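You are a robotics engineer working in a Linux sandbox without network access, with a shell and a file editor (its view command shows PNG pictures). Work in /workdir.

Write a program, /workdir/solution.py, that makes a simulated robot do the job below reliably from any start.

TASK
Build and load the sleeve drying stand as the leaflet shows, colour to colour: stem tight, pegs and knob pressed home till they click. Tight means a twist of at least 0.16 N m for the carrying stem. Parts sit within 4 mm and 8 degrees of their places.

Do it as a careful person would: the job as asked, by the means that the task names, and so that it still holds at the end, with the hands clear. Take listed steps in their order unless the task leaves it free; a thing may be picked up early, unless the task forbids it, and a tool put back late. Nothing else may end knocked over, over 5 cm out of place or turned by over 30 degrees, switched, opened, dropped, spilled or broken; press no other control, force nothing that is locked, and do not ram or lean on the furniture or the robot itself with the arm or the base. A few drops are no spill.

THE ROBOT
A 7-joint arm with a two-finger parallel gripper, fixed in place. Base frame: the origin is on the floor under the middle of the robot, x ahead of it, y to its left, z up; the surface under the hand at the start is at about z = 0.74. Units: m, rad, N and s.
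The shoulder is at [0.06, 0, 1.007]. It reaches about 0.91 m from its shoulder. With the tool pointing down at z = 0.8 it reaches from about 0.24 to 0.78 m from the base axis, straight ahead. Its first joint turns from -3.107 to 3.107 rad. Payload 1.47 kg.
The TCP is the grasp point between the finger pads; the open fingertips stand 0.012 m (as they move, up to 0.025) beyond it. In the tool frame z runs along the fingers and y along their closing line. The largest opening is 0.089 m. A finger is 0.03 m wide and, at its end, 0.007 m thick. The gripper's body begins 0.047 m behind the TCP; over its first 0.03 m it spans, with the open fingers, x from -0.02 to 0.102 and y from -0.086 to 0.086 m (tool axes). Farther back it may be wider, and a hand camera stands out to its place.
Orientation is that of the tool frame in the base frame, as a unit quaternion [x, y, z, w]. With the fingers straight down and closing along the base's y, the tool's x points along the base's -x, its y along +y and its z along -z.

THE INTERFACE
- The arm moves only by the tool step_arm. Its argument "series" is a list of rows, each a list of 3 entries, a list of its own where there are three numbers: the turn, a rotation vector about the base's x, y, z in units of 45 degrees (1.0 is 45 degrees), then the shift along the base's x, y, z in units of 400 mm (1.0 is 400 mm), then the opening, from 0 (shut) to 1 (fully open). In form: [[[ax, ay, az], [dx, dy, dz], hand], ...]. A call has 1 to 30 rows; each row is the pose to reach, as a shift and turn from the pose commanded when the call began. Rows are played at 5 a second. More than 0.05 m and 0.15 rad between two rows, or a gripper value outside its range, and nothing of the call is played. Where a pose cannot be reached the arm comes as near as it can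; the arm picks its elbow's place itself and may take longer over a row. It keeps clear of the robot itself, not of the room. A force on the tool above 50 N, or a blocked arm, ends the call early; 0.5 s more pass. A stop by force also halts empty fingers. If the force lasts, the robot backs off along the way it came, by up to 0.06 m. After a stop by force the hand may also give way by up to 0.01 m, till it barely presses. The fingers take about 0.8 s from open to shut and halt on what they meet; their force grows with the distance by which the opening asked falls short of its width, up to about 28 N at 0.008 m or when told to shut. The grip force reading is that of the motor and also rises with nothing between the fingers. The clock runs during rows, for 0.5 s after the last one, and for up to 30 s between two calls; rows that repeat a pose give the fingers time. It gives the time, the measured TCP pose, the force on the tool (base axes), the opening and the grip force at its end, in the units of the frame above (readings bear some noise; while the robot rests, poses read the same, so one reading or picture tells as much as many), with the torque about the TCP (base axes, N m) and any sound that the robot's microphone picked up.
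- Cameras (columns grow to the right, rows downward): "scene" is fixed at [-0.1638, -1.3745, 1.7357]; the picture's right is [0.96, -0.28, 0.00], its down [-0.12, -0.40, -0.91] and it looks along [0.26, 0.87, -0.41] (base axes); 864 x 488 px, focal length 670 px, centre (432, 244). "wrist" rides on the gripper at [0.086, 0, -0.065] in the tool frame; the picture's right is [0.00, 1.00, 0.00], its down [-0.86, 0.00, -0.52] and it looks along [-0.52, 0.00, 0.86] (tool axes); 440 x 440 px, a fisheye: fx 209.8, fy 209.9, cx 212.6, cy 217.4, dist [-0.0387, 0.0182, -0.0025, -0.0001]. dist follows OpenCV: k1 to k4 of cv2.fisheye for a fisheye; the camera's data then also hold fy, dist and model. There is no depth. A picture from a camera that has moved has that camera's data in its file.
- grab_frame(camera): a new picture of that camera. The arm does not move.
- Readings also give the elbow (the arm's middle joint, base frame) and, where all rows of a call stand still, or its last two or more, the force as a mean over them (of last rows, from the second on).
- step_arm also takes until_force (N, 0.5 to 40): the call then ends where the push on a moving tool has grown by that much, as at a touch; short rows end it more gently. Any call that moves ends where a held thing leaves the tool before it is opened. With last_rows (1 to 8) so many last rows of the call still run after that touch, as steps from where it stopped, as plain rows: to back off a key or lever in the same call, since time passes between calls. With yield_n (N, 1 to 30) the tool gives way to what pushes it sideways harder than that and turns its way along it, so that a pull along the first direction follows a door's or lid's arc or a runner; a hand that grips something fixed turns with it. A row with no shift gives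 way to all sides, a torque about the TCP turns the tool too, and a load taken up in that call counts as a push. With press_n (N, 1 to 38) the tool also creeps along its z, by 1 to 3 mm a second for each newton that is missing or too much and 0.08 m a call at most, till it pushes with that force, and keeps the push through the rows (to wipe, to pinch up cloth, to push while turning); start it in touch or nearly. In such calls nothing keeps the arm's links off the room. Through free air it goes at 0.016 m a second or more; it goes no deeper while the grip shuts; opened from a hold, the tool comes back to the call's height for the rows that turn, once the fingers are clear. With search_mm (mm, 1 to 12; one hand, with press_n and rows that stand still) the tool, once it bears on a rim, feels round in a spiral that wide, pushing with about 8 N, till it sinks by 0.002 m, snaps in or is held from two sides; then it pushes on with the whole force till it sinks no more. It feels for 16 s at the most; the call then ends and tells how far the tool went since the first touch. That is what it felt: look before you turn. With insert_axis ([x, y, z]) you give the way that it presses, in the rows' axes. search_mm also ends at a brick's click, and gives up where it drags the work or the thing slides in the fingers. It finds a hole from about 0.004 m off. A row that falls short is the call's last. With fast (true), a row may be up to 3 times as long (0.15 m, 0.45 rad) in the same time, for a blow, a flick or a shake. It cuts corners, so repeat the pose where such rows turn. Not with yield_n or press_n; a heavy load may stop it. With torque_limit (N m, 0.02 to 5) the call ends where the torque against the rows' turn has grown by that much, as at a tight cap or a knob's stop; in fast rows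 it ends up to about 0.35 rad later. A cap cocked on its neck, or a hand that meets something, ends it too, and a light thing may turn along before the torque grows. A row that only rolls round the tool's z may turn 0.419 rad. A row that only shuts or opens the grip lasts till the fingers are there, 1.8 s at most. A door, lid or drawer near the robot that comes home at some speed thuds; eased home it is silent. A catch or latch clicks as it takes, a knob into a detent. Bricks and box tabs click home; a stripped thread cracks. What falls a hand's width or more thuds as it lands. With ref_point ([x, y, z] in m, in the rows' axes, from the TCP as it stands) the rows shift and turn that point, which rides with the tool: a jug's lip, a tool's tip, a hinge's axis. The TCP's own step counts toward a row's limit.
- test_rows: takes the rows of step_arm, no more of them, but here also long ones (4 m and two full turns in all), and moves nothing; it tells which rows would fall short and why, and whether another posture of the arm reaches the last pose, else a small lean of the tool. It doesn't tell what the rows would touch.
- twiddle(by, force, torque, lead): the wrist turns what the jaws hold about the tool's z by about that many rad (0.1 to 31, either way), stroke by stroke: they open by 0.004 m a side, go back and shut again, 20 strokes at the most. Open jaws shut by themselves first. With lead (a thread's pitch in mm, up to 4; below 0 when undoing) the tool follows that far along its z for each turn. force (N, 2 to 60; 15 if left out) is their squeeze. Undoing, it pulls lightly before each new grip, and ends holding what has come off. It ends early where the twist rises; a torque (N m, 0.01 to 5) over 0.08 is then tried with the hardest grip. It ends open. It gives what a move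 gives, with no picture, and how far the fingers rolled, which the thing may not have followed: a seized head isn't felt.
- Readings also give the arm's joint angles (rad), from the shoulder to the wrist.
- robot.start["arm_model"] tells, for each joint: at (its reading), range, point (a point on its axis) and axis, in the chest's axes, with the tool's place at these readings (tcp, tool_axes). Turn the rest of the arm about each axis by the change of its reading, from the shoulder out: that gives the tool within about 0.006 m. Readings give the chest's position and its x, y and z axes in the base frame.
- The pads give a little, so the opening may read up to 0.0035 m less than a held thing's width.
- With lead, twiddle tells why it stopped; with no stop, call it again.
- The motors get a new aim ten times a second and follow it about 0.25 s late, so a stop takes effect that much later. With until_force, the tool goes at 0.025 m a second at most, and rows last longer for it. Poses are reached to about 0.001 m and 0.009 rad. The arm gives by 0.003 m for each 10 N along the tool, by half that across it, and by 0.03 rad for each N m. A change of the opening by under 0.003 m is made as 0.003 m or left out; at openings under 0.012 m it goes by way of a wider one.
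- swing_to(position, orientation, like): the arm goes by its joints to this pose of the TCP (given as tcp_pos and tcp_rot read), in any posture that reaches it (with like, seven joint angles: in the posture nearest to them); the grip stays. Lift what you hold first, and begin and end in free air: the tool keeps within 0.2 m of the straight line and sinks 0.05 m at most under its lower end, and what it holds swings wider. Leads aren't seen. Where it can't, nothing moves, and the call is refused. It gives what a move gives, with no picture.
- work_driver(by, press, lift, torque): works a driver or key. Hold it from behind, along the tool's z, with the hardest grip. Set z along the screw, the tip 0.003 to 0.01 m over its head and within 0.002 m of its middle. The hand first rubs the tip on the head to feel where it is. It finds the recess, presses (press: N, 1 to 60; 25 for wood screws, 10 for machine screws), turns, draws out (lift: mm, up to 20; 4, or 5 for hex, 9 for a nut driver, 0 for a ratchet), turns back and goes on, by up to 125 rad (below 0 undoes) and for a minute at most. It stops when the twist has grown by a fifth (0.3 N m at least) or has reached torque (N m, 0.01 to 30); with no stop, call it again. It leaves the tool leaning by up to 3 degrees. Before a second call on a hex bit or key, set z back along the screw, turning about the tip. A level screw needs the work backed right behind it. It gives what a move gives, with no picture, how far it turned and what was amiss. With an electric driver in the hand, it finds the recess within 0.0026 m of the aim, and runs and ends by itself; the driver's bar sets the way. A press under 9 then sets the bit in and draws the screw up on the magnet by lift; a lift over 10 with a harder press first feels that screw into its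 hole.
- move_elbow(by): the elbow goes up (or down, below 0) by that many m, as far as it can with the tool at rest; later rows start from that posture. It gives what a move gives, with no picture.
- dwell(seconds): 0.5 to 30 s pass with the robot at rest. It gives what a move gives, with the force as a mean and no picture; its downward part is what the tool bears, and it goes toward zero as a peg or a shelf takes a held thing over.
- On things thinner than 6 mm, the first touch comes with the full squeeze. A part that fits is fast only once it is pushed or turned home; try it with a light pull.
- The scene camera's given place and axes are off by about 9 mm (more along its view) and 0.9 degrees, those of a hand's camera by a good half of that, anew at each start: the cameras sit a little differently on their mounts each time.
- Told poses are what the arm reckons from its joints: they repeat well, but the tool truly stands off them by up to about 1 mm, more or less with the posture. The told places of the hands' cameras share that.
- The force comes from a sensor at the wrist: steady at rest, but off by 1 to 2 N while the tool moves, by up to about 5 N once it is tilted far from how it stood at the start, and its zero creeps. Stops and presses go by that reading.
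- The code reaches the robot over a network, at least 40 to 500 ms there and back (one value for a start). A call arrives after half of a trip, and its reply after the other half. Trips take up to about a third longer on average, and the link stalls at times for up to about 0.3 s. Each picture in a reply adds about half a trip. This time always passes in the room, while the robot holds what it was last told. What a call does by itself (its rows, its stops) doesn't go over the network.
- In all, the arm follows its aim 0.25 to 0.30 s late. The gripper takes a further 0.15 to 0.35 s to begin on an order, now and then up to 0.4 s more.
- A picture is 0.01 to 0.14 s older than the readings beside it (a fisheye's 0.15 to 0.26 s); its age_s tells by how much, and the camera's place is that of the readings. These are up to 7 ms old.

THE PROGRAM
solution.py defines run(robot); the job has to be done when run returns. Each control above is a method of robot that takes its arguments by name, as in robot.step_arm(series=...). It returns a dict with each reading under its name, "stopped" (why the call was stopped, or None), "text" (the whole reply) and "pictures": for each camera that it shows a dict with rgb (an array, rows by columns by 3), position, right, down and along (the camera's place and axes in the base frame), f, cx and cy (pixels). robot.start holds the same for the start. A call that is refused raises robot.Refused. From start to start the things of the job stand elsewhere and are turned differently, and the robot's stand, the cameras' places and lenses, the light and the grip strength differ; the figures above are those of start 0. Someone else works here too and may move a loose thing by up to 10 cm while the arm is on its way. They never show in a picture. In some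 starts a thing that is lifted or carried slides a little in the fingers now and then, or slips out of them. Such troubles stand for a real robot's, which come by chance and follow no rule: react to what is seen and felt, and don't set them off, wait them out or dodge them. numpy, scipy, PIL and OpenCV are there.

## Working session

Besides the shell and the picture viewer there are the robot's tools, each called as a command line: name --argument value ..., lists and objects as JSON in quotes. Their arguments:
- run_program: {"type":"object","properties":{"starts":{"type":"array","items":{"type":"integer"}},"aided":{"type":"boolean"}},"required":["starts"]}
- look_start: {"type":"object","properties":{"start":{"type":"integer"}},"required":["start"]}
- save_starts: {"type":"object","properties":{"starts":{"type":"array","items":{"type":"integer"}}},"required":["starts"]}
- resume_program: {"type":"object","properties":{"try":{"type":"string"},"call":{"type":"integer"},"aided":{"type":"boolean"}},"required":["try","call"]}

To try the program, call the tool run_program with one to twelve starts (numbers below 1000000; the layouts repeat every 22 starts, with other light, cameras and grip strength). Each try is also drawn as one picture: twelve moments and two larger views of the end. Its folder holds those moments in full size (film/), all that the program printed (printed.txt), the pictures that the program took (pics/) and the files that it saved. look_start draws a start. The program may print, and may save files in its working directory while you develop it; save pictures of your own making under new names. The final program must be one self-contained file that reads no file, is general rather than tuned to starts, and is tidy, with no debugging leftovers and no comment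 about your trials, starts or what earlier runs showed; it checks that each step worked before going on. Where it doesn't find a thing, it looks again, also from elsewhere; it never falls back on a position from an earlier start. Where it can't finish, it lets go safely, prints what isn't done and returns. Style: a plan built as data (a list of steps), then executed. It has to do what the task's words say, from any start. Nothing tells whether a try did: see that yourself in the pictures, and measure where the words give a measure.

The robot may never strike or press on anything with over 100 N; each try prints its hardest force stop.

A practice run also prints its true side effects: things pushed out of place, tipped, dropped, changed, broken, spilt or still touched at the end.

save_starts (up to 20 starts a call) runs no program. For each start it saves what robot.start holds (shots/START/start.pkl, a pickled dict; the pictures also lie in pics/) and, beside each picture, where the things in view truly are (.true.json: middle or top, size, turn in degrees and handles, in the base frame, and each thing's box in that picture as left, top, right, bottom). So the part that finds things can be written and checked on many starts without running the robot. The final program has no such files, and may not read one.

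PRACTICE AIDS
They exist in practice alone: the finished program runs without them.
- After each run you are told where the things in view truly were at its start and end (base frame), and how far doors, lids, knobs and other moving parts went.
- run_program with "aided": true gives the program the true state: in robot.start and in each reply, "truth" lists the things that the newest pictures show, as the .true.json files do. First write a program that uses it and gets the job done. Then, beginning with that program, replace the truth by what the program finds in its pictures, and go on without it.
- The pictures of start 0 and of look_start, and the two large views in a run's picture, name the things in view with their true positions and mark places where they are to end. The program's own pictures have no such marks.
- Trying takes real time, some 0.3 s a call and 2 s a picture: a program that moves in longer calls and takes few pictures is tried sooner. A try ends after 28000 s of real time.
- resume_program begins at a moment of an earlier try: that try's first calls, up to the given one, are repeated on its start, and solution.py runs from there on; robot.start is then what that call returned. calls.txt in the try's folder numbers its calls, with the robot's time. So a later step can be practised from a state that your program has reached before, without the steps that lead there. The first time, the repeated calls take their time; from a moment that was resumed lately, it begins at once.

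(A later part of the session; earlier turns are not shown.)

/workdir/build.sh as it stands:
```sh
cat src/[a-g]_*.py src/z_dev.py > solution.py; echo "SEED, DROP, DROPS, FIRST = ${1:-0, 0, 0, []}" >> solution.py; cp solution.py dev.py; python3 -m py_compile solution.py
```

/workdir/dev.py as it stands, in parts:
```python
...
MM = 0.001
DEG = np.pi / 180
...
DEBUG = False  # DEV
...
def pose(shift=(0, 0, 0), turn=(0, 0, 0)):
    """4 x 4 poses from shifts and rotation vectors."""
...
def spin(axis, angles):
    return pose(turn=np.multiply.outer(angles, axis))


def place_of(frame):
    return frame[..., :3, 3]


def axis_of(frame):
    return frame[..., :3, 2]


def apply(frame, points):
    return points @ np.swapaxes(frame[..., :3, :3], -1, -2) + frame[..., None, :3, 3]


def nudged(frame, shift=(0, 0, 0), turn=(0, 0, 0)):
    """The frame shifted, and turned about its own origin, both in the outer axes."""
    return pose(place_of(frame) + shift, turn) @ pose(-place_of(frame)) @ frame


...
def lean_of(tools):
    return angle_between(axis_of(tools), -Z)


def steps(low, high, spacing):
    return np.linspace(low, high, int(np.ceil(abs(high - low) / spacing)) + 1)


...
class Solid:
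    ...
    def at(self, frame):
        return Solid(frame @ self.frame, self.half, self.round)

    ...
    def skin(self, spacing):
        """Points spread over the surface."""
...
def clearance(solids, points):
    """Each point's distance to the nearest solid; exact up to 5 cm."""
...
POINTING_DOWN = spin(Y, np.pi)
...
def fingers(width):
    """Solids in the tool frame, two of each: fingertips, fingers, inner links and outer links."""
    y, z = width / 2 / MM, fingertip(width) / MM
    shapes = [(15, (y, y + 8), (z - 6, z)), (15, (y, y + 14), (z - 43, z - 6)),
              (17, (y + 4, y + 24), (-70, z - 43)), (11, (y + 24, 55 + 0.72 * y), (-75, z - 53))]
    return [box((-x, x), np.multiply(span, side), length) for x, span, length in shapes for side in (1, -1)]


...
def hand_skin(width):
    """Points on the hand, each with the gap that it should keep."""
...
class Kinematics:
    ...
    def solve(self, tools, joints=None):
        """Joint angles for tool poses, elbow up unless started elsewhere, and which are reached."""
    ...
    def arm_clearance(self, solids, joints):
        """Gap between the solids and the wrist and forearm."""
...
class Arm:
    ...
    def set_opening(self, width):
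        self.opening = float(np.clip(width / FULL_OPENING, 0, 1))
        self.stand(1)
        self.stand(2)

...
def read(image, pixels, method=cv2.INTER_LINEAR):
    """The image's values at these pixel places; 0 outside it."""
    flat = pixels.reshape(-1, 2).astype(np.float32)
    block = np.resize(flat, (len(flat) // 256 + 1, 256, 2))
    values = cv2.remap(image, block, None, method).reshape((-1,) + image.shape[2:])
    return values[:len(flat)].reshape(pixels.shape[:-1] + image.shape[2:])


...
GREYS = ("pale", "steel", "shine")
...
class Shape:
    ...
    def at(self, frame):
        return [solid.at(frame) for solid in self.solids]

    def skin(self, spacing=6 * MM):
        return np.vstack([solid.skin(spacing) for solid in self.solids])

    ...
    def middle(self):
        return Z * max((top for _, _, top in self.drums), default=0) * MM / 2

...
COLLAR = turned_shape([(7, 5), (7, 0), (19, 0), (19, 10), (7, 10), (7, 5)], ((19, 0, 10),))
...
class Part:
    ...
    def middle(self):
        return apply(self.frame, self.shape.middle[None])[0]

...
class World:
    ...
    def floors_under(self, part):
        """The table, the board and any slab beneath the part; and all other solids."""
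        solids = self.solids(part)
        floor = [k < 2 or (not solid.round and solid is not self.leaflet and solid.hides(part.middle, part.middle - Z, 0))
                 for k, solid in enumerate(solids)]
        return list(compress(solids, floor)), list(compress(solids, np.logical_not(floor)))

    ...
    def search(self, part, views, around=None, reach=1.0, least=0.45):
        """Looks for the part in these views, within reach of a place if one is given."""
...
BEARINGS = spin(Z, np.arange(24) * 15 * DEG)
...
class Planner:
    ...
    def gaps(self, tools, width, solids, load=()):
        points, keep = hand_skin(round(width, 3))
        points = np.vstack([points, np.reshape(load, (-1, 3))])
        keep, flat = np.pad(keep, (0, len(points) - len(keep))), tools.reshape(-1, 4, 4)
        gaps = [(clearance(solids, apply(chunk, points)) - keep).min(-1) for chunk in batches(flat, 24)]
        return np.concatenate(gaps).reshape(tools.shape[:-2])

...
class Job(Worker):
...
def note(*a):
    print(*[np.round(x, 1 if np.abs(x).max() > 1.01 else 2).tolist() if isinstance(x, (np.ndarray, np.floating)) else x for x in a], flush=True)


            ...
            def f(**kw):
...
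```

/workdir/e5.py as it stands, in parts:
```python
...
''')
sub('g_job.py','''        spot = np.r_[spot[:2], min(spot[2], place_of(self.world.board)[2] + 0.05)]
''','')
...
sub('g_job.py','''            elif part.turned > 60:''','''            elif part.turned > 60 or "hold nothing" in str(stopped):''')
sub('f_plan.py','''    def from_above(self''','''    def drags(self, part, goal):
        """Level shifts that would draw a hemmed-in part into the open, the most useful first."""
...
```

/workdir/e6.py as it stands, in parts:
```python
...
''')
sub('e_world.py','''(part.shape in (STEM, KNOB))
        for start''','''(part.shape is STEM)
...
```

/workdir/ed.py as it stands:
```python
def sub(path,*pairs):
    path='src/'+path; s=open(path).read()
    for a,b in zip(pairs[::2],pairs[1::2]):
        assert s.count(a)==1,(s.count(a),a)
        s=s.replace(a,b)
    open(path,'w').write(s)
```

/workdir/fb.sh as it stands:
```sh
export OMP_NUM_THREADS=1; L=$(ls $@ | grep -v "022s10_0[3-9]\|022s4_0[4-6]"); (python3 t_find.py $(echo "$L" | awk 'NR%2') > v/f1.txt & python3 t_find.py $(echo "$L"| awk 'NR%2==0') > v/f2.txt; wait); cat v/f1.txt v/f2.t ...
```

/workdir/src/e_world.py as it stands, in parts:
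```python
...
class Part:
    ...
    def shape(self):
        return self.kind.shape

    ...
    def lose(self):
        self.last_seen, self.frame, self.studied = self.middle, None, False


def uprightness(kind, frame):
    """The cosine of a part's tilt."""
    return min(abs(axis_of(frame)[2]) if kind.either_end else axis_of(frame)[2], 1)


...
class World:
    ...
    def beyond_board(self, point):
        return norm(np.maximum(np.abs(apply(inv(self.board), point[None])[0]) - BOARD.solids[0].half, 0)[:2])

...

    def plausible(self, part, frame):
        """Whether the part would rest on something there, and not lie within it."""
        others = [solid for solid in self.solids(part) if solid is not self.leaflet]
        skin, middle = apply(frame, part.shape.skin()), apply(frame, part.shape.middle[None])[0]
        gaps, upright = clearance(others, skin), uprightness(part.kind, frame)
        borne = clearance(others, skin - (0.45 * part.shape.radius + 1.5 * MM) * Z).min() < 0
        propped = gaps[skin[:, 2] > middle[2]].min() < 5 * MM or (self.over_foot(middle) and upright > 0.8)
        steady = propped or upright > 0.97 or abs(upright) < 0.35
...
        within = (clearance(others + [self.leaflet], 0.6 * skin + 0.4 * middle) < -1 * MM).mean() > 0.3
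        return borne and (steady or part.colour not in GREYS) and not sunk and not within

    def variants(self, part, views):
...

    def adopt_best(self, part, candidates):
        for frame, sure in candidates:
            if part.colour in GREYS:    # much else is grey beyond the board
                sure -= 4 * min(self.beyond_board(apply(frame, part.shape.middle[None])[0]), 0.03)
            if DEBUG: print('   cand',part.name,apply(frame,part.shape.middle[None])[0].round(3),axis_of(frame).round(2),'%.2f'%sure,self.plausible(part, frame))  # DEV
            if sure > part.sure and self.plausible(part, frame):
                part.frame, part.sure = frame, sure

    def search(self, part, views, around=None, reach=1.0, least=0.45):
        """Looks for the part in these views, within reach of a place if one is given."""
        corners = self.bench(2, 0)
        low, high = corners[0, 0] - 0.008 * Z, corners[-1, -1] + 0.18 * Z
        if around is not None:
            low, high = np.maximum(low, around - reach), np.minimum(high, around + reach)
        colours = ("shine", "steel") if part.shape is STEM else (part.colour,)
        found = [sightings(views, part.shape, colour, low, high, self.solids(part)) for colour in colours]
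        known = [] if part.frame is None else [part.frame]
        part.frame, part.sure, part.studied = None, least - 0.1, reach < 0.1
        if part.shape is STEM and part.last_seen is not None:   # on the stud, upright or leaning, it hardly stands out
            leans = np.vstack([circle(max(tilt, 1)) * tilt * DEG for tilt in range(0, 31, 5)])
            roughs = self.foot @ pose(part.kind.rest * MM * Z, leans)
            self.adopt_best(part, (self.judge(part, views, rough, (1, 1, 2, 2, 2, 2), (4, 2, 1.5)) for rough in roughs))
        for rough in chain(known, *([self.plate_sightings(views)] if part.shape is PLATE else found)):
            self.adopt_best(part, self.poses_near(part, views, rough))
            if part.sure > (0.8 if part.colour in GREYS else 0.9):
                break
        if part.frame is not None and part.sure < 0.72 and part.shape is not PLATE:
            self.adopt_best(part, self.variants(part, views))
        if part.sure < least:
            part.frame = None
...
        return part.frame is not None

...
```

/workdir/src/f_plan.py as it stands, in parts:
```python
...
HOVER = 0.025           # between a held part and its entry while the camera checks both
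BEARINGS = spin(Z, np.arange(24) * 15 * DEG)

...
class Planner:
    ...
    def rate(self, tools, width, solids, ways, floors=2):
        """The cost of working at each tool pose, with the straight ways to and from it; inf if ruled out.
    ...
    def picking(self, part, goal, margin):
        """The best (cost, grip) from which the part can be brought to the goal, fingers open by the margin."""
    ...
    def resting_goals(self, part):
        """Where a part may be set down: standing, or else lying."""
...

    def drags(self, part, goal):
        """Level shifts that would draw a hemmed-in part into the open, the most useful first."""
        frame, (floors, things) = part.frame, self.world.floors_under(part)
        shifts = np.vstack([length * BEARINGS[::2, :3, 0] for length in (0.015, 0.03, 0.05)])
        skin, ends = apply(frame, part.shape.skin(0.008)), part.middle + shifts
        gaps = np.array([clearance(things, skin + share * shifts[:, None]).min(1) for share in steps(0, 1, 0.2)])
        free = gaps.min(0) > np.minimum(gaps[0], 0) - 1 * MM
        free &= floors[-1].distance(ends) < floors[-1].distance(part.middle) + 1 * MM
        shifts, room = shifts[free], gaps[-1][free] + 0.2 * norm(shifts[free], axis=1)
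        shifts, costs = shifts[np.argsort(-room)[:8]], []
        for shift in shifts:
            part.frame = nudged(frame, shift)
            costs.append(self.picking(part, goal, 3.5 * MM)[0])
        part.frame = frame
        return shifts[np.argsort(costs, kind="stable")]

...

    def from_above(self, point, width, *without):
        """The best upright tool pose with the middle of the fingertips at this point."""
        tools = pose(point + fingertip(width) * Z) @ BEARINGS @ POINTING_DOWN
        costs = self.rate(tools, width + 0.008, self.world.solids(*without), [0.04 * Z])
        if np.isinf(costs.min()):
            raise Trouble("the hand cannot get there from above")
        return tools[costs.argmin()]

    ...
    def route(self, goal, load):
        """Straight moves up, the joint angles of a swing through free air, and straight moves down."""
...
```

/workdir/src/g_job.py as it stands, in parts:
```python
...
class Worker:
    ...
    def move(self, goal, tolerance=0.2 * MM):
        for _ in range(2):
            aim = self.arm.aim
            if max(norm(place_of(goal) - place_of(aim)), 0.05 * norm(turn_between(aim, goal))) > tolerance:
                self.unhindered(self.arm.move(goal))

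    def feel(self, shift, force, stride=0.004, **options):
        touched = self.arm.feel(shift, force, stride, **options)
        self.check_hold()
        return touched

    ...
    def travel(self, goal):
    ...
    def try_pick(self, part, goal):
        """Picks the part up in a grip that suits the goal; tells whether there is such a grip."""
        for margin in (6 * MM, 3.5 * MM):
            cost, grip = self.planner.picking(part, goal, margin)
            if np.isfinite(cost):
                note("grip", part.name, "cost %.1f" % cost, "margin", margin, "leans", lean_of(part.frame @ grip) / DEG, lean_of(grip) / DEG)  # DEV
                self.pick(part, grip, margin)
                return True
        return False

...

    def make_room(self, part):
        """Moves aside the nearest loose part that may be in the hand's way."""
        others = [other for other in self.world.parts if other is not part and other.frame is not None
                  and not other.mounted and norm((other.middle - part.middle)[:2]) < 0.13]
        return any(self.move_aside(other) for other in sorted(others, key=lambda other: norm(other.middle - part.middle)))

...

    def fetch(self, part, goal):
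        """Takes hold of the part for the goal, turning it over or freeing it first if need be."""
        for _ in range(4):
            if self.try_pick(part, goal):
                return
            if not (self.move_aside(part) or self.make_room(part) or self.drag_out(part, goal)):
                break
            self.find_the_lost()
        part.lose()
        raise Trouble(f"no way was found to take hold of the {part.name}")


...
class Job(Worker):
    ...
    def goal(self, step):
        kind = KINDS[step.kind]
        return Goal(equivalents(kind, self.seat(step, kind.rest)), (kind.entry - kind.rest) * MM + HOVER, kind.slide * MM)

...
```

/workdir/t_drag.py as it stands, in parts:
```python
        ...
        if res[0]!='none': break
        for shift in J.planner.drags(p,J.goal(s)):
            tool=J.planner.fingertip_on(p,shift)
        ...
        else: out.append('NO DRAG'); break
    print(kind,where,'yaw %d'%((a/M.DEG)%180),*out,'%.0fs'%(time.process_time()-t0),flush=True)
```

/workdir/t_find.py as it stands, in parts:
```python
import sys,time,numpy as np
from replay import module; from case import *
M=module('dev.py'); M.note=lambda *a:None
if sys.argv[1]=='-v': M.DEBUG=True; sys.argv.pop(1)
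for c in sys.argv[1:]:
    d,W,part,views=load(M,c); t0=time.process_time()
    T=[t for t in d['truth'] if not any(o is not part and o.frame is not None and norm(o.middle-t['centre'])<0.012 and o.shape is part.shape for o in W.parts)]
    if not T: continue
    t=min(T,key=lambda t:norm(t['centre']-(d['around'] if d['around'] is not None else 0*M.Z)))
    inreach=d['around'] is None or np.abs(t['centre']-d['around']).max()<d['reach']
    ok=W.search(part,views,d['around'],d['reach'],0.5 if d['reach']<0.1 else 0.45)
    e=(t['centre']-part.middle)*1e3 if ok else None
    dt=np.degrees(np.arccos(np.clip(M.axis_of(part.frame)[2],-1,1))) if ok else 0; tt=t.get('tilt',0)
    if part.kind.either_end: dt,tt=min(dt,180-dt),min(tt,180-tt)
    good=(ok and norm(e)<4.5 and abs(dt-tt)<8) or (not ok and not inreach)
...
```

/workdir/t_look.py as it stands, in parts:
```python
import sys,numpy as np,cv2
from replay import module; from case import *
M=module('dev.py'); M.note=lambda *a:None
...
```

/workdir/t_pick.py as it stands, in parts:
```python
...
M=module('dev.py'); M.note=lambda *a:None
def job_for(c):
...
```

```bash
cd /workdir; sh build.sh; export OMP_NUM_THREADS=1; for s in 132 133 135 136 138; do for f in runs/024_start$s/case_*collar_near.pkl; do cp $f cases/024s${s}_$(basename $f | cut -c6-); done; done; ls cases | grep 024s | tr '\n' ' '; cat > t9.py <<'E'
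import sys
from t_pick import *
from numpy.linalg import inv
for c in sys.argv[1:]:
    d,J,W,part,views=job_for(c); W.search(part,views,d['around'],d['reach']); P=J.planner; K=P.kinematics
    print(c,(M.apply(inv(W.foot),part.middle[None])[0]*1e3).round(),M.place_of(W.foot).round(2))
    floors,things=W.floors_under(part); Z=M.Z; D=M.DEG
    tools=(M.BEARINGS[:,None,None]@M.spin(M.Y,M.steps(15,75,10)*D)[:,None]@M.POINTING_DOWN@M.spin(Z,np.arange(8)*45*D)).reshape(-1,4,4)
    tips=M.apply(tools,np.vstack([f.skin(1) for f in M.fingers(0)[:4]])); low=tips[...,2:]<tips[...,2:].min(1,keepdims=True)+1e-4
    tools=M.pose(part.middle+0.005*Z-(tips*low).sum(1)/low.sum(1))@tools
    j,ik=K.solve(tools); g=P.gaps(tools,0,things); fl=P.gaps(tools,0,floors)>7e-4; ac=K.arm_clearance(floors+things,j)>0
    pts,keep=M.hand_skin(0); cl=M.clearance(W.clutter,M.apply(tools,pts[keep>3e-3])).min(1)>0
    free=(g>0.0015)&fl; print('free',free.sum(),'+ik',(free&ik).sum(),'+arm',(free&ik&ac).sum(),'+clutter',(free&ik&ac&cl).sum())
    idx=np.array(np.unravel_index(np.nonzero(free&ik&ac&cl)[0],(24,7,8))).T; print([(int(b*15),int(15+10*l),int(r*45)) for b,l,r in idx][:14])
    idx=np.array(np.unravel_index(np.nonzero(free&~ik)[0],(24,7,8))).T; print('noik',[(int(b*15),int(15+10*l),int(r*45)) for b,l,r in idx][::6][:14])
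E
python3 t9.py cases/024s133_0377* cases/024s133_0559* cases/024s138_0385* cases/024s135_0303* cases/024s135_0449*
```

```text
024s132_0326_collar_near.pkl 024s132_0383_collar_near.pkl 024s132_0424_collar_near.pkl 024s132_0459_collar_near.pkl 024s132_0542_collar_near.pkl 024s132_0582_collar_near.pkl 024s132_0622_collar_near.pkl 024s132_0662_collar_near.pkl 024s132_0701_collar_near.pkl 024s132_0745_collar_near.pkl 024s132_0785_collar_near.pkl 024s132_0861_collar_near.pkl 024s132_0903_collar_near.pkl 024s132_0943_collar_near.pkl 024s133_0377_collar_near.pkl 024s133_0415_collar_near.pkl 024s133_0441_collar_near.pkl 024s133_0453_collar_near.pkl 024s133_0559_collar_near.pkl 024s133_0603_collar_near.pkl 024s133_0635_collar_near.pkl 024s133_0675_collar_near.pkl 024s133_0715_collar_near.pkl 024s133_0741_collar_near.pkl 024s133_0783_collar_near.pkl 024s133_0825_collar_near.pkl 024s133_0855_collar_near.pkl 024s133_0895_collar_near.pkl 024s133_0933_collar_near.pkl 024s133_0959_collar_near.pkl 024s135_0303_collar_near.pkl 024s135_0383_collar_near.pkl 024s135_0397_collar_near.pkl 024s135_0449_collar_near.pkl 024s135_0489_collar_near.pkl 024s135_0515_collar_near.pkl 024s135_0602_collar_near.pkl 024s135_0640_collar_near.pkl 024s135_0678_collar_near.pkl 024s135_0716_collar_near.pkl 024s135_0758_collar_near.pkl 024s135_0796_collar_near.pkl 024s135_0834_collar_near.pkl 024s135_0872_collar_near.pkl 024s135_0910_collar_near.pkl 024s135_0952_collar_near.pkl 024s135_0990_collar_near.pkl 024s136_0284_collar_near.pkl 024s136_0336_collar_near.pkl 024s136_0391_collar_near.pkl 024s136_0429_collar_near.pkl 024s136_0469_collar_near.pkl 024s138_0304_collar_near.pkl 024s138_0385_collar_near.pkl 024s138_0411_collar_near.pkl 024s138_0491_collar_near.pkl 024s138_0527_collar_near.pkl 024s138_0565_collar_near.pkl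 024s138_0591_collar_near.pkl 024s138_0655_collar_near.pkl 024s138_0693_collar_near.pkl 024s138_0719_collar_near.pkl 024s138_0757_collar_near.pkl 024s138_0796_collar_near.pkl 024s138_0833_collar_near.pkl 024s138_0870_collar_near.pkl 024s138_0908_collar_near.pkl 024s138_0945_collar_near.pkl 024s138_0982_collar_near.pkl cases/024s133_0377_collar_near.pkl [40. 33. 31.] [0.45 0.17 0.75]
free 48 +ik 31 +arm 23 +clutter 10
[(0, 45, 0), (0, 45, 90), (0, 45, 270), (0, 55, 90), (0, 55, 270), (315, 55, 0), (345, 35, 90), (345, 45, 0), (345, 45, 90), (345, 45, 270)]
noik [(0, 65, 0), (15, 65, 90), (30, 75, 90)]
cases/024s133_0559_collar_near.pkl [ 14. -29.  36.] [0.45 0.17 0.75]
free 18 +ik 10 +arm 9 +clutter 1
[(15, 55, 270)]
noik [(0, 75, 0), (30, 75, 0)]
cases/024s138_0385_collar_near.pkl [38. -2. 32.] [0.55 0.22 0.75]
free 136 +ik 18 +arm 18 +clutter 15
[(0, 35, 45), (0, 35, 135), (0, 35, 225), (0, 35, 315), (315, 45, 90), (315, 45, 270), (315, 55, 90), (315, 55, 270), (330, 35, 135), (330, 45, 90), (330, 45, 270), (345, 35, 90), (345, 35, 135), (345, 35, 270)]
noik [(0, 35, 90), (0, 45, 225), (0, 55, 135), (0, 65, 45), (0, 75, 0), (15, 45, 45), (15, 55, 0), (15, 55, 270), (15, 65, 225), (15, 75, 270), (30, 55, 45), (30, 65, 225), (45, 35, 90), (330, 45, 315)]
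cases/024s135_0303_collar_near.pkl [  2. -53.  32.] [0.5  0.07 0.75]
free 3 +ik 2 +arm 2 +clutter 2
[(270, 25, 90), (270, 25, 270)]
noik [(255, 25, 270)]
cases/024s135_0449_collar_near.pkl [ 29. -22.  35.] [0.48 0.03 0.75]
free 60 +ik 39 +arm 39 +clutter 21
[(0, 45, 90), (0, 45, 135), (0, 45, 270), (0, 45, 315), (0, 55, 90), (0, 55, 135), (0, 55, 270), (0, 55, 315), (15, 45, 270), (15, 55, 45), (15, 55, 90), (15, 55, 135), (15, 55, 270), (15, 55, 315)]
noik [(0, 55, 0), (0, 65, 270), (15, 75, 0), (330, 75, 315)]
```

```bash
cd /workdir; export OMP_NUM_THREADS=1; python3 - <<'E'
from ed import sub
s=open('src/f_plan.py').read()
i=s.index('    def drags(self'); j=s.index('    def from_above')
s=s[:i]+'''    def can_pick(self, part, goal, changes):
        """Whether there would be a grip if these parts were at other frames, or gone."""
        frames = {other: other.frame for other in changes}
        for other, frame in changes.items():
            other.frame = frame
        cost = self.picking(part, goal, MARGINS[-1])[0]
        for other, frame in frames.items():
            other.frame = frame
        return np.isfinite(cost)

    def fingertips_on(self, part):
        """Tool poses with a corner of the shut fingertips on top of the part; in a collar it hooks the hole."""
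        rolls = spin(Z, np.add.outer([0, 90, 180, 270], [12, 45, 78]).ravel() * DEG)
        tools = BEARINGS[:, None, None] @ spin(Y, steps(25, 65, 10) * DEG)[:, None] @ POINTING_DOWN @ rolls
        tools = tools.reshape(-1, 4, 4)
        corners = apply(tools, np.vstack([tip.skin(1) for tip in fingers(0)[:2]]))
        skin = apply(part.frame, part.shape.skin(0.003))
        crest = skin[skin[:, 2] > skin[:, 2].max() - 1 * MM].mean(0)
        if part.shape is COLLAR and uprightness(part.kind, part.frame) > 0.8:
            crest = part.middle + part.shape.middle
        return pose(crest - corners[np.arange(len(tools)), corners[..., 2].argmin(1)]) @ tools

    def dragging(self, part, goal):
        """A (tool pose, level shift) that draws a hemmed-in part towards the open; None if there is none."""
        floors, things = self.world.floors_under(part)
        tools = self.fingertips_on(part)
        tools = tools[self.gaps(tools, 0, things) > 1.5 * MM]
        shifts = np.vstack([length * BEARINGS[:, :3, 0] for length in (0.012, 0.024, 0.04)])
        skin = apply(part.frame, part.shape.skin(0.008))
        gaps = np.array([clearance(things, skin + share * shifts[:, None]).min(1) for share in steps(0, 1, 0.2)])
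        free = gaps.min(0) > np.minimum(gaps[0], 0) - 1 * MM
        outward = norm((part.middle + shifts - place_of(self.world.foot))[:, :2], axis=1)
        drags = []
        for shift in shifts[free][np.argsort(-(gaps[-1] + outward)[free])]:
            if len(tools) and len(drags) < 6:
                costs = self.rate(tools, 0, floors + things, [0.13 * Z, shift, shift + 0.13 * Z], len(floors))
                if np.isfinite(costs.min()):
                    drags.append((tools[(costs + np.abs(lean_of(tools) - 45 * DEG)).argmin()], shift))
        useful = (drag for drag in drags if self.can_pick(part, goal, {part: nudged(part.frame, drag[1])}))
        return next(chain(useful, drags), None)

'''+s[j:]
open('src/f_plan.py','w').write(s)
sub('f_plan.py','BEARINGS = spin','MARGINS = (6 * MM, 3.5 * MM)    # between each open finger and the part\nBEARINGS = spin')
sub('g_job.py','for margin in (6 * MM, 3.5 * MM):','for margin in MARGINS:')
s=open('src/g_job.py').read()
i=s.index('    def make_room(self'); j=s.index('    def fetch(self')
s=s[:i]+'''    def make_room(self, part, goal):
        """Moves aside the nearest loose part, if loose parts are what is in the hand's way."""
        others = [other for other in self.world.parts if other is not part and other.frame is not None
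                  and not other.mounted and norm((other.middle - part.middle)[:2]) < 0.13]
        others.sort(key=lambda other: norm(other.middle - part.middle))
        goals = [goal, *self.planner.resting_goals(part)]
        return (bool(others) and any(self.planner.can_pick(part, goal, dict.fromkeys(others)) for goal in goals)
                and any(map(self.move_aside, others)))

    def drag_out(self, part, goal):
        """Draws a hemmed-in part towards the open with the fingertips; tells whether there was a way to."""
        drag = self.planner.dragging(part, goal)
        if drag:
            tool, shift = drag
            note("drag", part.name, shift / MM, lean_of(tool) / DEG)  # DEV
            self.arm.set_opening(0)
            self.travel(nudged(tool, 0.015 * Z))
            part.lose()
            if self.feel(-0.025 * Z, 3, 0.002):
                note("  on it", (place_of(self.arm.tool) - place_of(tool)) / MM, self.arm.reading["contact_force"])  # DEV
                self.feel(shift, 4, 0.003)
                note("  dragged", (place_of(self.arm.tool) - place_of(tool)) / MM, self.arm.reading["contact_force"])  # DEV
            self.move(nudged(self.arm.aim, 0.02 * Z), 2 * MM)
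        return bool(drag)

'''+s[j:]
open('src/g_job.py','w').write(s)
sub('g_job.py','self.make_room(part) or','self.make_room(part, goal) or')
sub('e_world.py','''    def plausible(self, part, frame):
        """Whether the part would rest on something there, and not lie within it."""
''','''    def doubt(self, part, frame):
        """From 0 to 1, how unlikely a pose is: the part has to rest on something, and not lie within it."""
''')
sub('e_world.py','''        return borne and (steady or part.colour not in GREYS) and not sunk and not within
''','''        if sunk or within or not borne:
            return 1
        if part.colour in GREYS:    # much else is grey, above all beyond the board
            return 4 * min(self.beyond_board(middle), 0.03) if steady else 1
        return 0 if steady else 0.08
''')
s=open('src/e_world.py').read()
i=s.index('    def adopt_best(self'); j=s.index('    def search(self')
s=s[:i]+'''    def adopt_best(self, part, candidates):
        for frame, sure in candidates:
            if DEBUG: print('   cand',part.name,apply(frame,part.shape.middle[None])[0].round(3),axis_of(frame).round(2),'%.2f'%sure,self.doubt(part, frame))  # DEV
            if sure > part.sure and (sure := sure - self.doubt(part, frame)) > part.sure:
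                part.frame, part.sure = frame, sure

'''+s[j:]
open('src/e_world.py','w').write(s)
E
sh build.sh; sh fb.sh cases/024s*_0[0-6]*collar_near* cases/021*collar* ; python3 - <<'E'
s=open('t_drag.py').read()
i=s.index('        for shift in J.planner.drags'); j=s.index("    print(kind,where")
s=s[:i]+'''        drag=J.planner.dragging(p,J.goal(s))
        if not drag: out.append('NO DRAG'); break
        try: J.planner.route(M.nudged(drag[0],0.015*M.Z),())
        except M.Trouble as t: out.append(str(t))
        p.frame=M.nudged(p.frame,drag[1]); out.append('drag lean %d to %s'%(M.lean_of(drag[0])/M.DEG,at()))
'''+s[j:]
open('t_drag.py','w').write(s)
E
(timeout 400 python3 t_drag.py cases/022s13_0072_plate_mid.pkl collar 1 plate 10 > v/o1.txt 2>&1 &  timeout 400 python3 t_drag.py cases/022s2_0076_plate_mid.pkl collar 2 plate 10 > v/o2.txt 2>&1; wait); cat v/o1.txt v/o2.txt
```

```text
45
BAD 024s132_0424_collar_near in 0.75 [0, 1, 1] tilt 31/0 1s
BAD 024s132_0582_collar_near in 0.73 [1, 0, 1] tilt 18/0 1s
BAD 024s135_0449_collar_near in 0.69 [1, 0, -4] tilt 17/0 3s
BAD 024s135_0489_collar_near in 0.73 [1, 1, 1] tilt 35/0 1s
BAD 024s136_0391_collar_near in 0.73 [0, -1, 1] tilt 12/0 3s
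BAD 024s138_0491_collar_near in 0.76 [-2, 0, -1] tilt 8/0 3s
collar plate yaw 152 [34, -15] none  NO DRAG 4s
collar plate yaw 109 [-5, -59] none  drag lean 35 to [-25, -93] direct cost 6.1 leans 30 30 12s
collar plate yaw 173 [48, 36] direct cost 7.5 leans 15 15 1s
collar plate yaw 57 [49, 3] none  drag lean 45 to [83, 23] none  drag lean 45 to [112, 51] direct cost 4.0 leans 15 15 34s
collar plate yaw 44 [29, 18] none  NO DRAG 4s
collar plate yaw 10 [-4, -70] none  drag lean 35 to [-15, -109] direct cost 6.1 leans 15 15 15s
collar plate yaw 126 [10, -38] none  NO DRAG 4s
collar plate yaw 169 [-23, -79] direct cost 4.4 leans 15 15 2s
collar plate yaw 152 [9, -76] none  drag lean 55 to [-1, -115] direct cost 4.8 leans 15 15 12s
collar plate yaw 117 [-35, -20] none  drag lean 65 to [-70, 0] direct cost 5.5 leans 15 15 9s
collar plate yaw 22 [-36, -11] none  drag lean 55 to [-75, 0] direct cost 5.8 leans 15 15 12s
collar plate yaw 33 [38, -10] none  drag lean 35 to [72, -30] direct cost 6.0 leans 15 15 10s
collar plate yaw 40 [34, 0] none  drag lean 45 to [55, 12] direct cost 5.6 leans 15 15 13s
collar plate yaw 72 [-5, 64] none  drag lean 65 to [-5, 104] direct cost 5.4 leans 15 15 9s
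collar plate yaw 131 [2, -79] none  drag lean 35 to [2, -119] direct cost 6.3 leans 15 15 19s
collar plate yaw 171 [12, -66] none  drag lean 25 to [32, -101] none  drag lean 25 to [52, -135] direct cost 4.4 leans 15 15 32s
collar plate yaw 16 [30, -15] none  NO DRAG 6s
collar plate yaw 76 [-32, 8] none  drag lean 55 to [-71, -3] direct cost 5.1 leans 15 15 12s
collar plate yaw 92 [-4, 51] none  drag lean 65 to [-4, 91] direct cost 7.1 leans 45 45 10s
collar plate yaw 71 [-43, -5] direct cost 7.7 leans 30 30 2s
```

```bash
cd /workdir; export OMP_NUM_THREADS=1; python3 t_find.py -v cases/024s132_0424_collar_near.pkl | head -16; python3 t_look.py cases/024s132_0424_collar_near.pkl cases/024s135_0489_collar_near.pkl >/dev/null
```

```text
      agreement 0.63 outline 0.90
   cand green collar [0.553 0.147 0.78 ] [-0.01 -0.   -1.  ] 0.81 1
      agreement 0.62 outline 0.90
   cand green collar [0.553 0.148 0.78 ] [-0.01 -0.01 -1.  ] 0.81 1
      agreement 0.63 outline 0.90
   cand green collar [0.553 0.148 0.78 ] [0.01 0.   1.  ] 0.84 1
      agreement 0.29 outline 0.33
   cand green collar [0.554 0.145 0.794] [ 0.08 -0.18  0.98] 0.32 1
      agreement 0.60 outline 0.90
   cand green collar [0.553 0.147 0.78 ] [0.01 0.01 1.  ] 0.80 1
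      agreement 0.64 outline 0.90
   cand green collar [0.553 0.148 0.78 ] [0.01 0.   1.  ] 0.85 1
      agreement 0.32 outline 0.66
   cand green collar [0.559 0.141 0.776] [ 0.57 -0.77 -0.29] 0.55 1
      agreement 0.51 outline 0.87
   cand green collar [0.553 0.147 0.78 ] [ 0.27 -0.44 -0.86] 0.75 0
```

View /workdir/v/a.png

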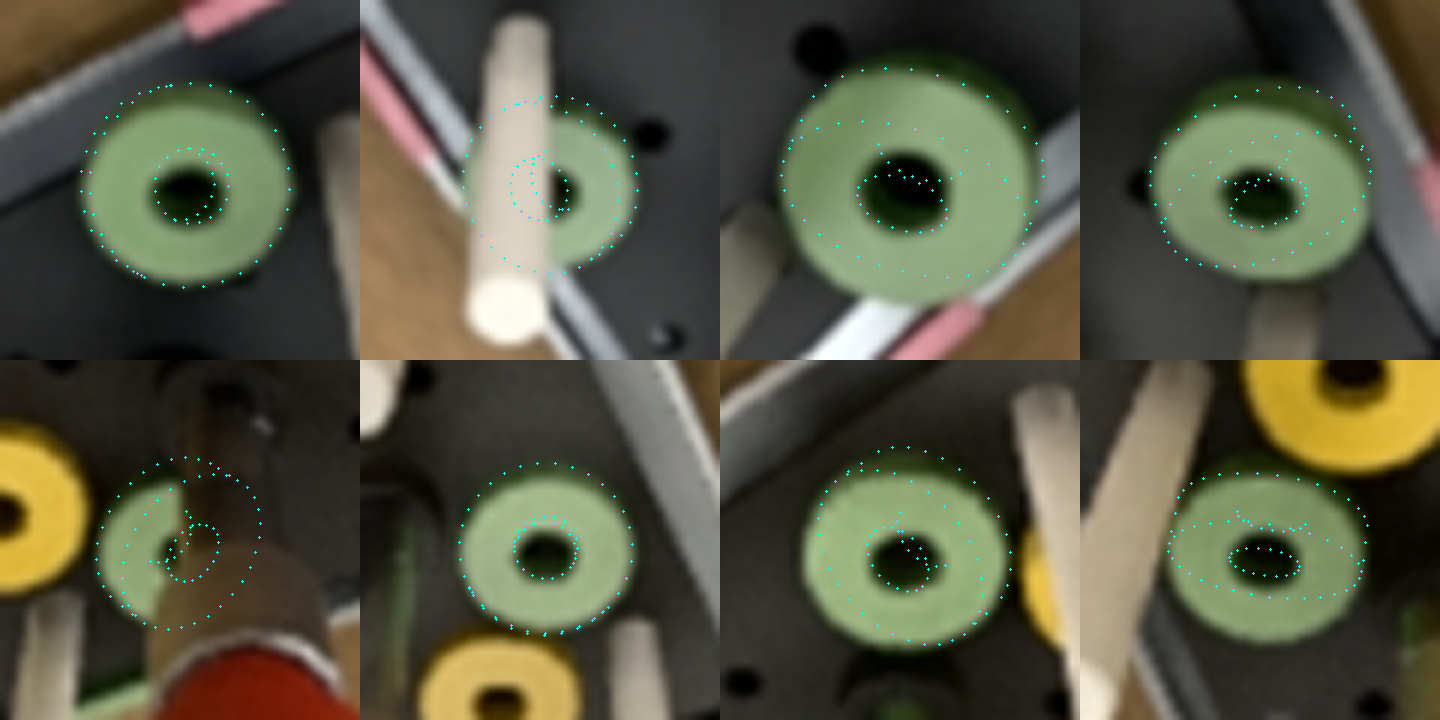

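```bash
cd /workdir && wc -l src/*.py && grep -n "def doubt" -A75 src/e_world.py
```

```text
   169 src/a_geometry.py
   165 src/b_arm.py
   213 src/c_camera.py
   295 src/d_shapes.py
   355 src/e_world.py
   229 src/f_plan.py
   621 src/g_job.py
    58 src/x_carry.py
    24 src/x_probe.py
    20 src/x_survey.py
    88 src/z_dev.py
  2237 total
247:    def doubt(self, part, frame):
248-        """From 0 to 1, how unlikely a pose is: the part has to rest on something, and not lie within it."""
249-        others = [solid for solid in self.solids(part) if solid is not self.leaflet]
250-        skin, middle = apply(frame, part.shape.skin()), apply(frame, part.shape.middle[None])[0]
251-        gaps, upright = clearance(others, skin), uprightness(part.kind, frame)
252-        borne = clearance(others, skin - (0.45 * part.shape.radius + 1.5 * MM) * Z).min() < 0
253-        propped = gaps[skin[:, 2] > middle[2]].min() < 5 * MM or (self.over_foot(middle) and upright > 0.8)
254-        steady = propped or upright > 0.97 or abs(upright) < 0.35
255-        sunk = (gaps < -3 * MM).mean() > (0.25 if part.shape is PEG and upright > 0.95 else 0.04)
256-        within = (clearance(others + [self.leaflet], 0.6 * skin + 0.4 * middle) < -1 * MM).mean() > 0.3
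257-        if sunk or within or not borne:
258-            return 1
259-        if part.colour in GREYS:    # much else is grey, above all beyond the board
260-            return 4 * min(self.beyond_board(middle), 0.03) if steady else 1
261-        return 0 if steady else 0.08
262-
263-    def variants(self, part, views):
264-        """Fitted poses with their merits, from random changes to the best pose so far."""
265-        random, shape = np.random.default_rng(0), part.shape
266-        for count in range(60):
267-            frame = end_for_end(shape, part.frame) if shape is STEM and count % 3 == 0 else part.frame
268-            pivot = shape.middle * random.integers(3)
269-            change = pose(pivot + random.normal(0, [1.5, 1.5, 6]) * MM, random.normal(0, (8 - count / 10) * DEG, 3)) @ pose(-pivot)
270-            frame, sure = self.judge(part, views, frame @ change, (3, 3, 3, 4, 4, 4), (5, 3, 2, 1.5, 1.5))
271-            yield frame, sure - 0.01
272-
273-    def adopt_best(self, part, candidates):
274-        for frame, sure in candidates:
275-            if DEBUG: print('   cand',part.name,apply(frame,part.shape.middle[None])[0].round(3),axis_of(frame).round(2),'%.2f'%sure,self.doubt(part, frame))  # DEV
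276-            if sure > part.sure and (sure := sure - self.doubt(part, frame)) > part.sure:
277-                part.frame, part.sure = frame, sure
278-
279-    def search(self, part, views, around=None, reach=1.0, least=0.45):
280-        """Looks for the part in these views, within reach of a place if one is given."""
281-        corners = self.bench(2, 0)
282-        low, high = corners[0, 0] - 0.008 * Z, corners[-1, -1] + 0.18 * Z
283-        if around is not None:
284-            low, high = np.maximum(low, around - reach), np.minimum(high, around + reach)
285-        colours = ("shine", "steel") if part.shape is STEM else (part.colour,)
286-        found = [sightings(views, part.shape, colour, low, high, self.solids(part)) for colour in colours]
287-        known = [] if part.frame is None else [part.frame]
288-        part.frame, part.sure, part.studied = None, least - 0.1, reach < 0.1
289-        if part.shape is STEM and part.last_seen is not None:   # on the stud, upright or leaning, it hardly stands out
290-            leans = np.vstack([circle(max(tilt, 1)) * tilt * DEG for tilt in range(0, 31, 5)])
291-            roughs = self.foot @ pose(part.kind.rest * MM * Z, leans)
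292-            self.adopt_best(part, (self.judge(part, views, rough, (1, 1, 2, 2, 2, 2), (4, 2, 1.5)) for rough in roughs))
293-        for rough in chain(known, *([self.plate_sightings(views)] if part.shape is PLATE else found)):
294-            self.adopt_best(part, self.poses_near(part, views, rough))
295-            if part.sure > (0.8 if part.colour in GREYS else 0.9):
296-                break
297-        if part.frame is not None and part.sure < 0.72 and part.shape is not PLATE:
298-            self.adopt_best(part, self.variants(part, views))
299-        if part.sure < least:
300-            part.frame = None
301-        note('search', part.name, 'sure %.2f' % part.sure, *([] if part.frame is None else [part.middle / MM, axis_of(part.frame), truth_of(part)])) if len(self.fixtures) > 13 else 0  # DEV
302-        return part.frame is not None
303-
304-    def notice_changes(self, views, *without):
305-        """Marks as lost the loose parts that these views should show and do not, and returns them."""
306-        gone = []
307-        for part in self.parts:
308-            if part.frame is None or part.mounted or part in without:
309-                continue
310-            blockers, skin = self.blockers(part, part.middle), apply(part.frame, part.shape.skin(0.015))
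311-            clear = [view for view in nearest(views, part.middle, 6) if norm(view.eye - part.middle) < 0.36
312-                     and in_sight(view, skin, blockers, 2 * MM).mean() > 0.7]
313-            if clear and self.judge(part, clear, part.frame, (1, 1, 1, 1, 1, 1), (2, 1.5))[1] < 0.33:
314-                note("  gone?", part.name, truth_of(part))  # DEV
315-                part.lose()
316-                gone.append(part)
317-        return gone
318-
319-    def seat_in_view(self, view, seat, trust):
320-        """The correction that takes a seat to where this view shows it; None if the foot seems to have moved."""
321-        cover = [solid for part in self.parts if part.frame is not None for solid in part.shape.at(part.frame)]
322-        near = fit([view], FOOT, self.foot, (1, 1, 0, 0, 0, 0.3), cover, (3, 2, 1.5, 1.5))
```

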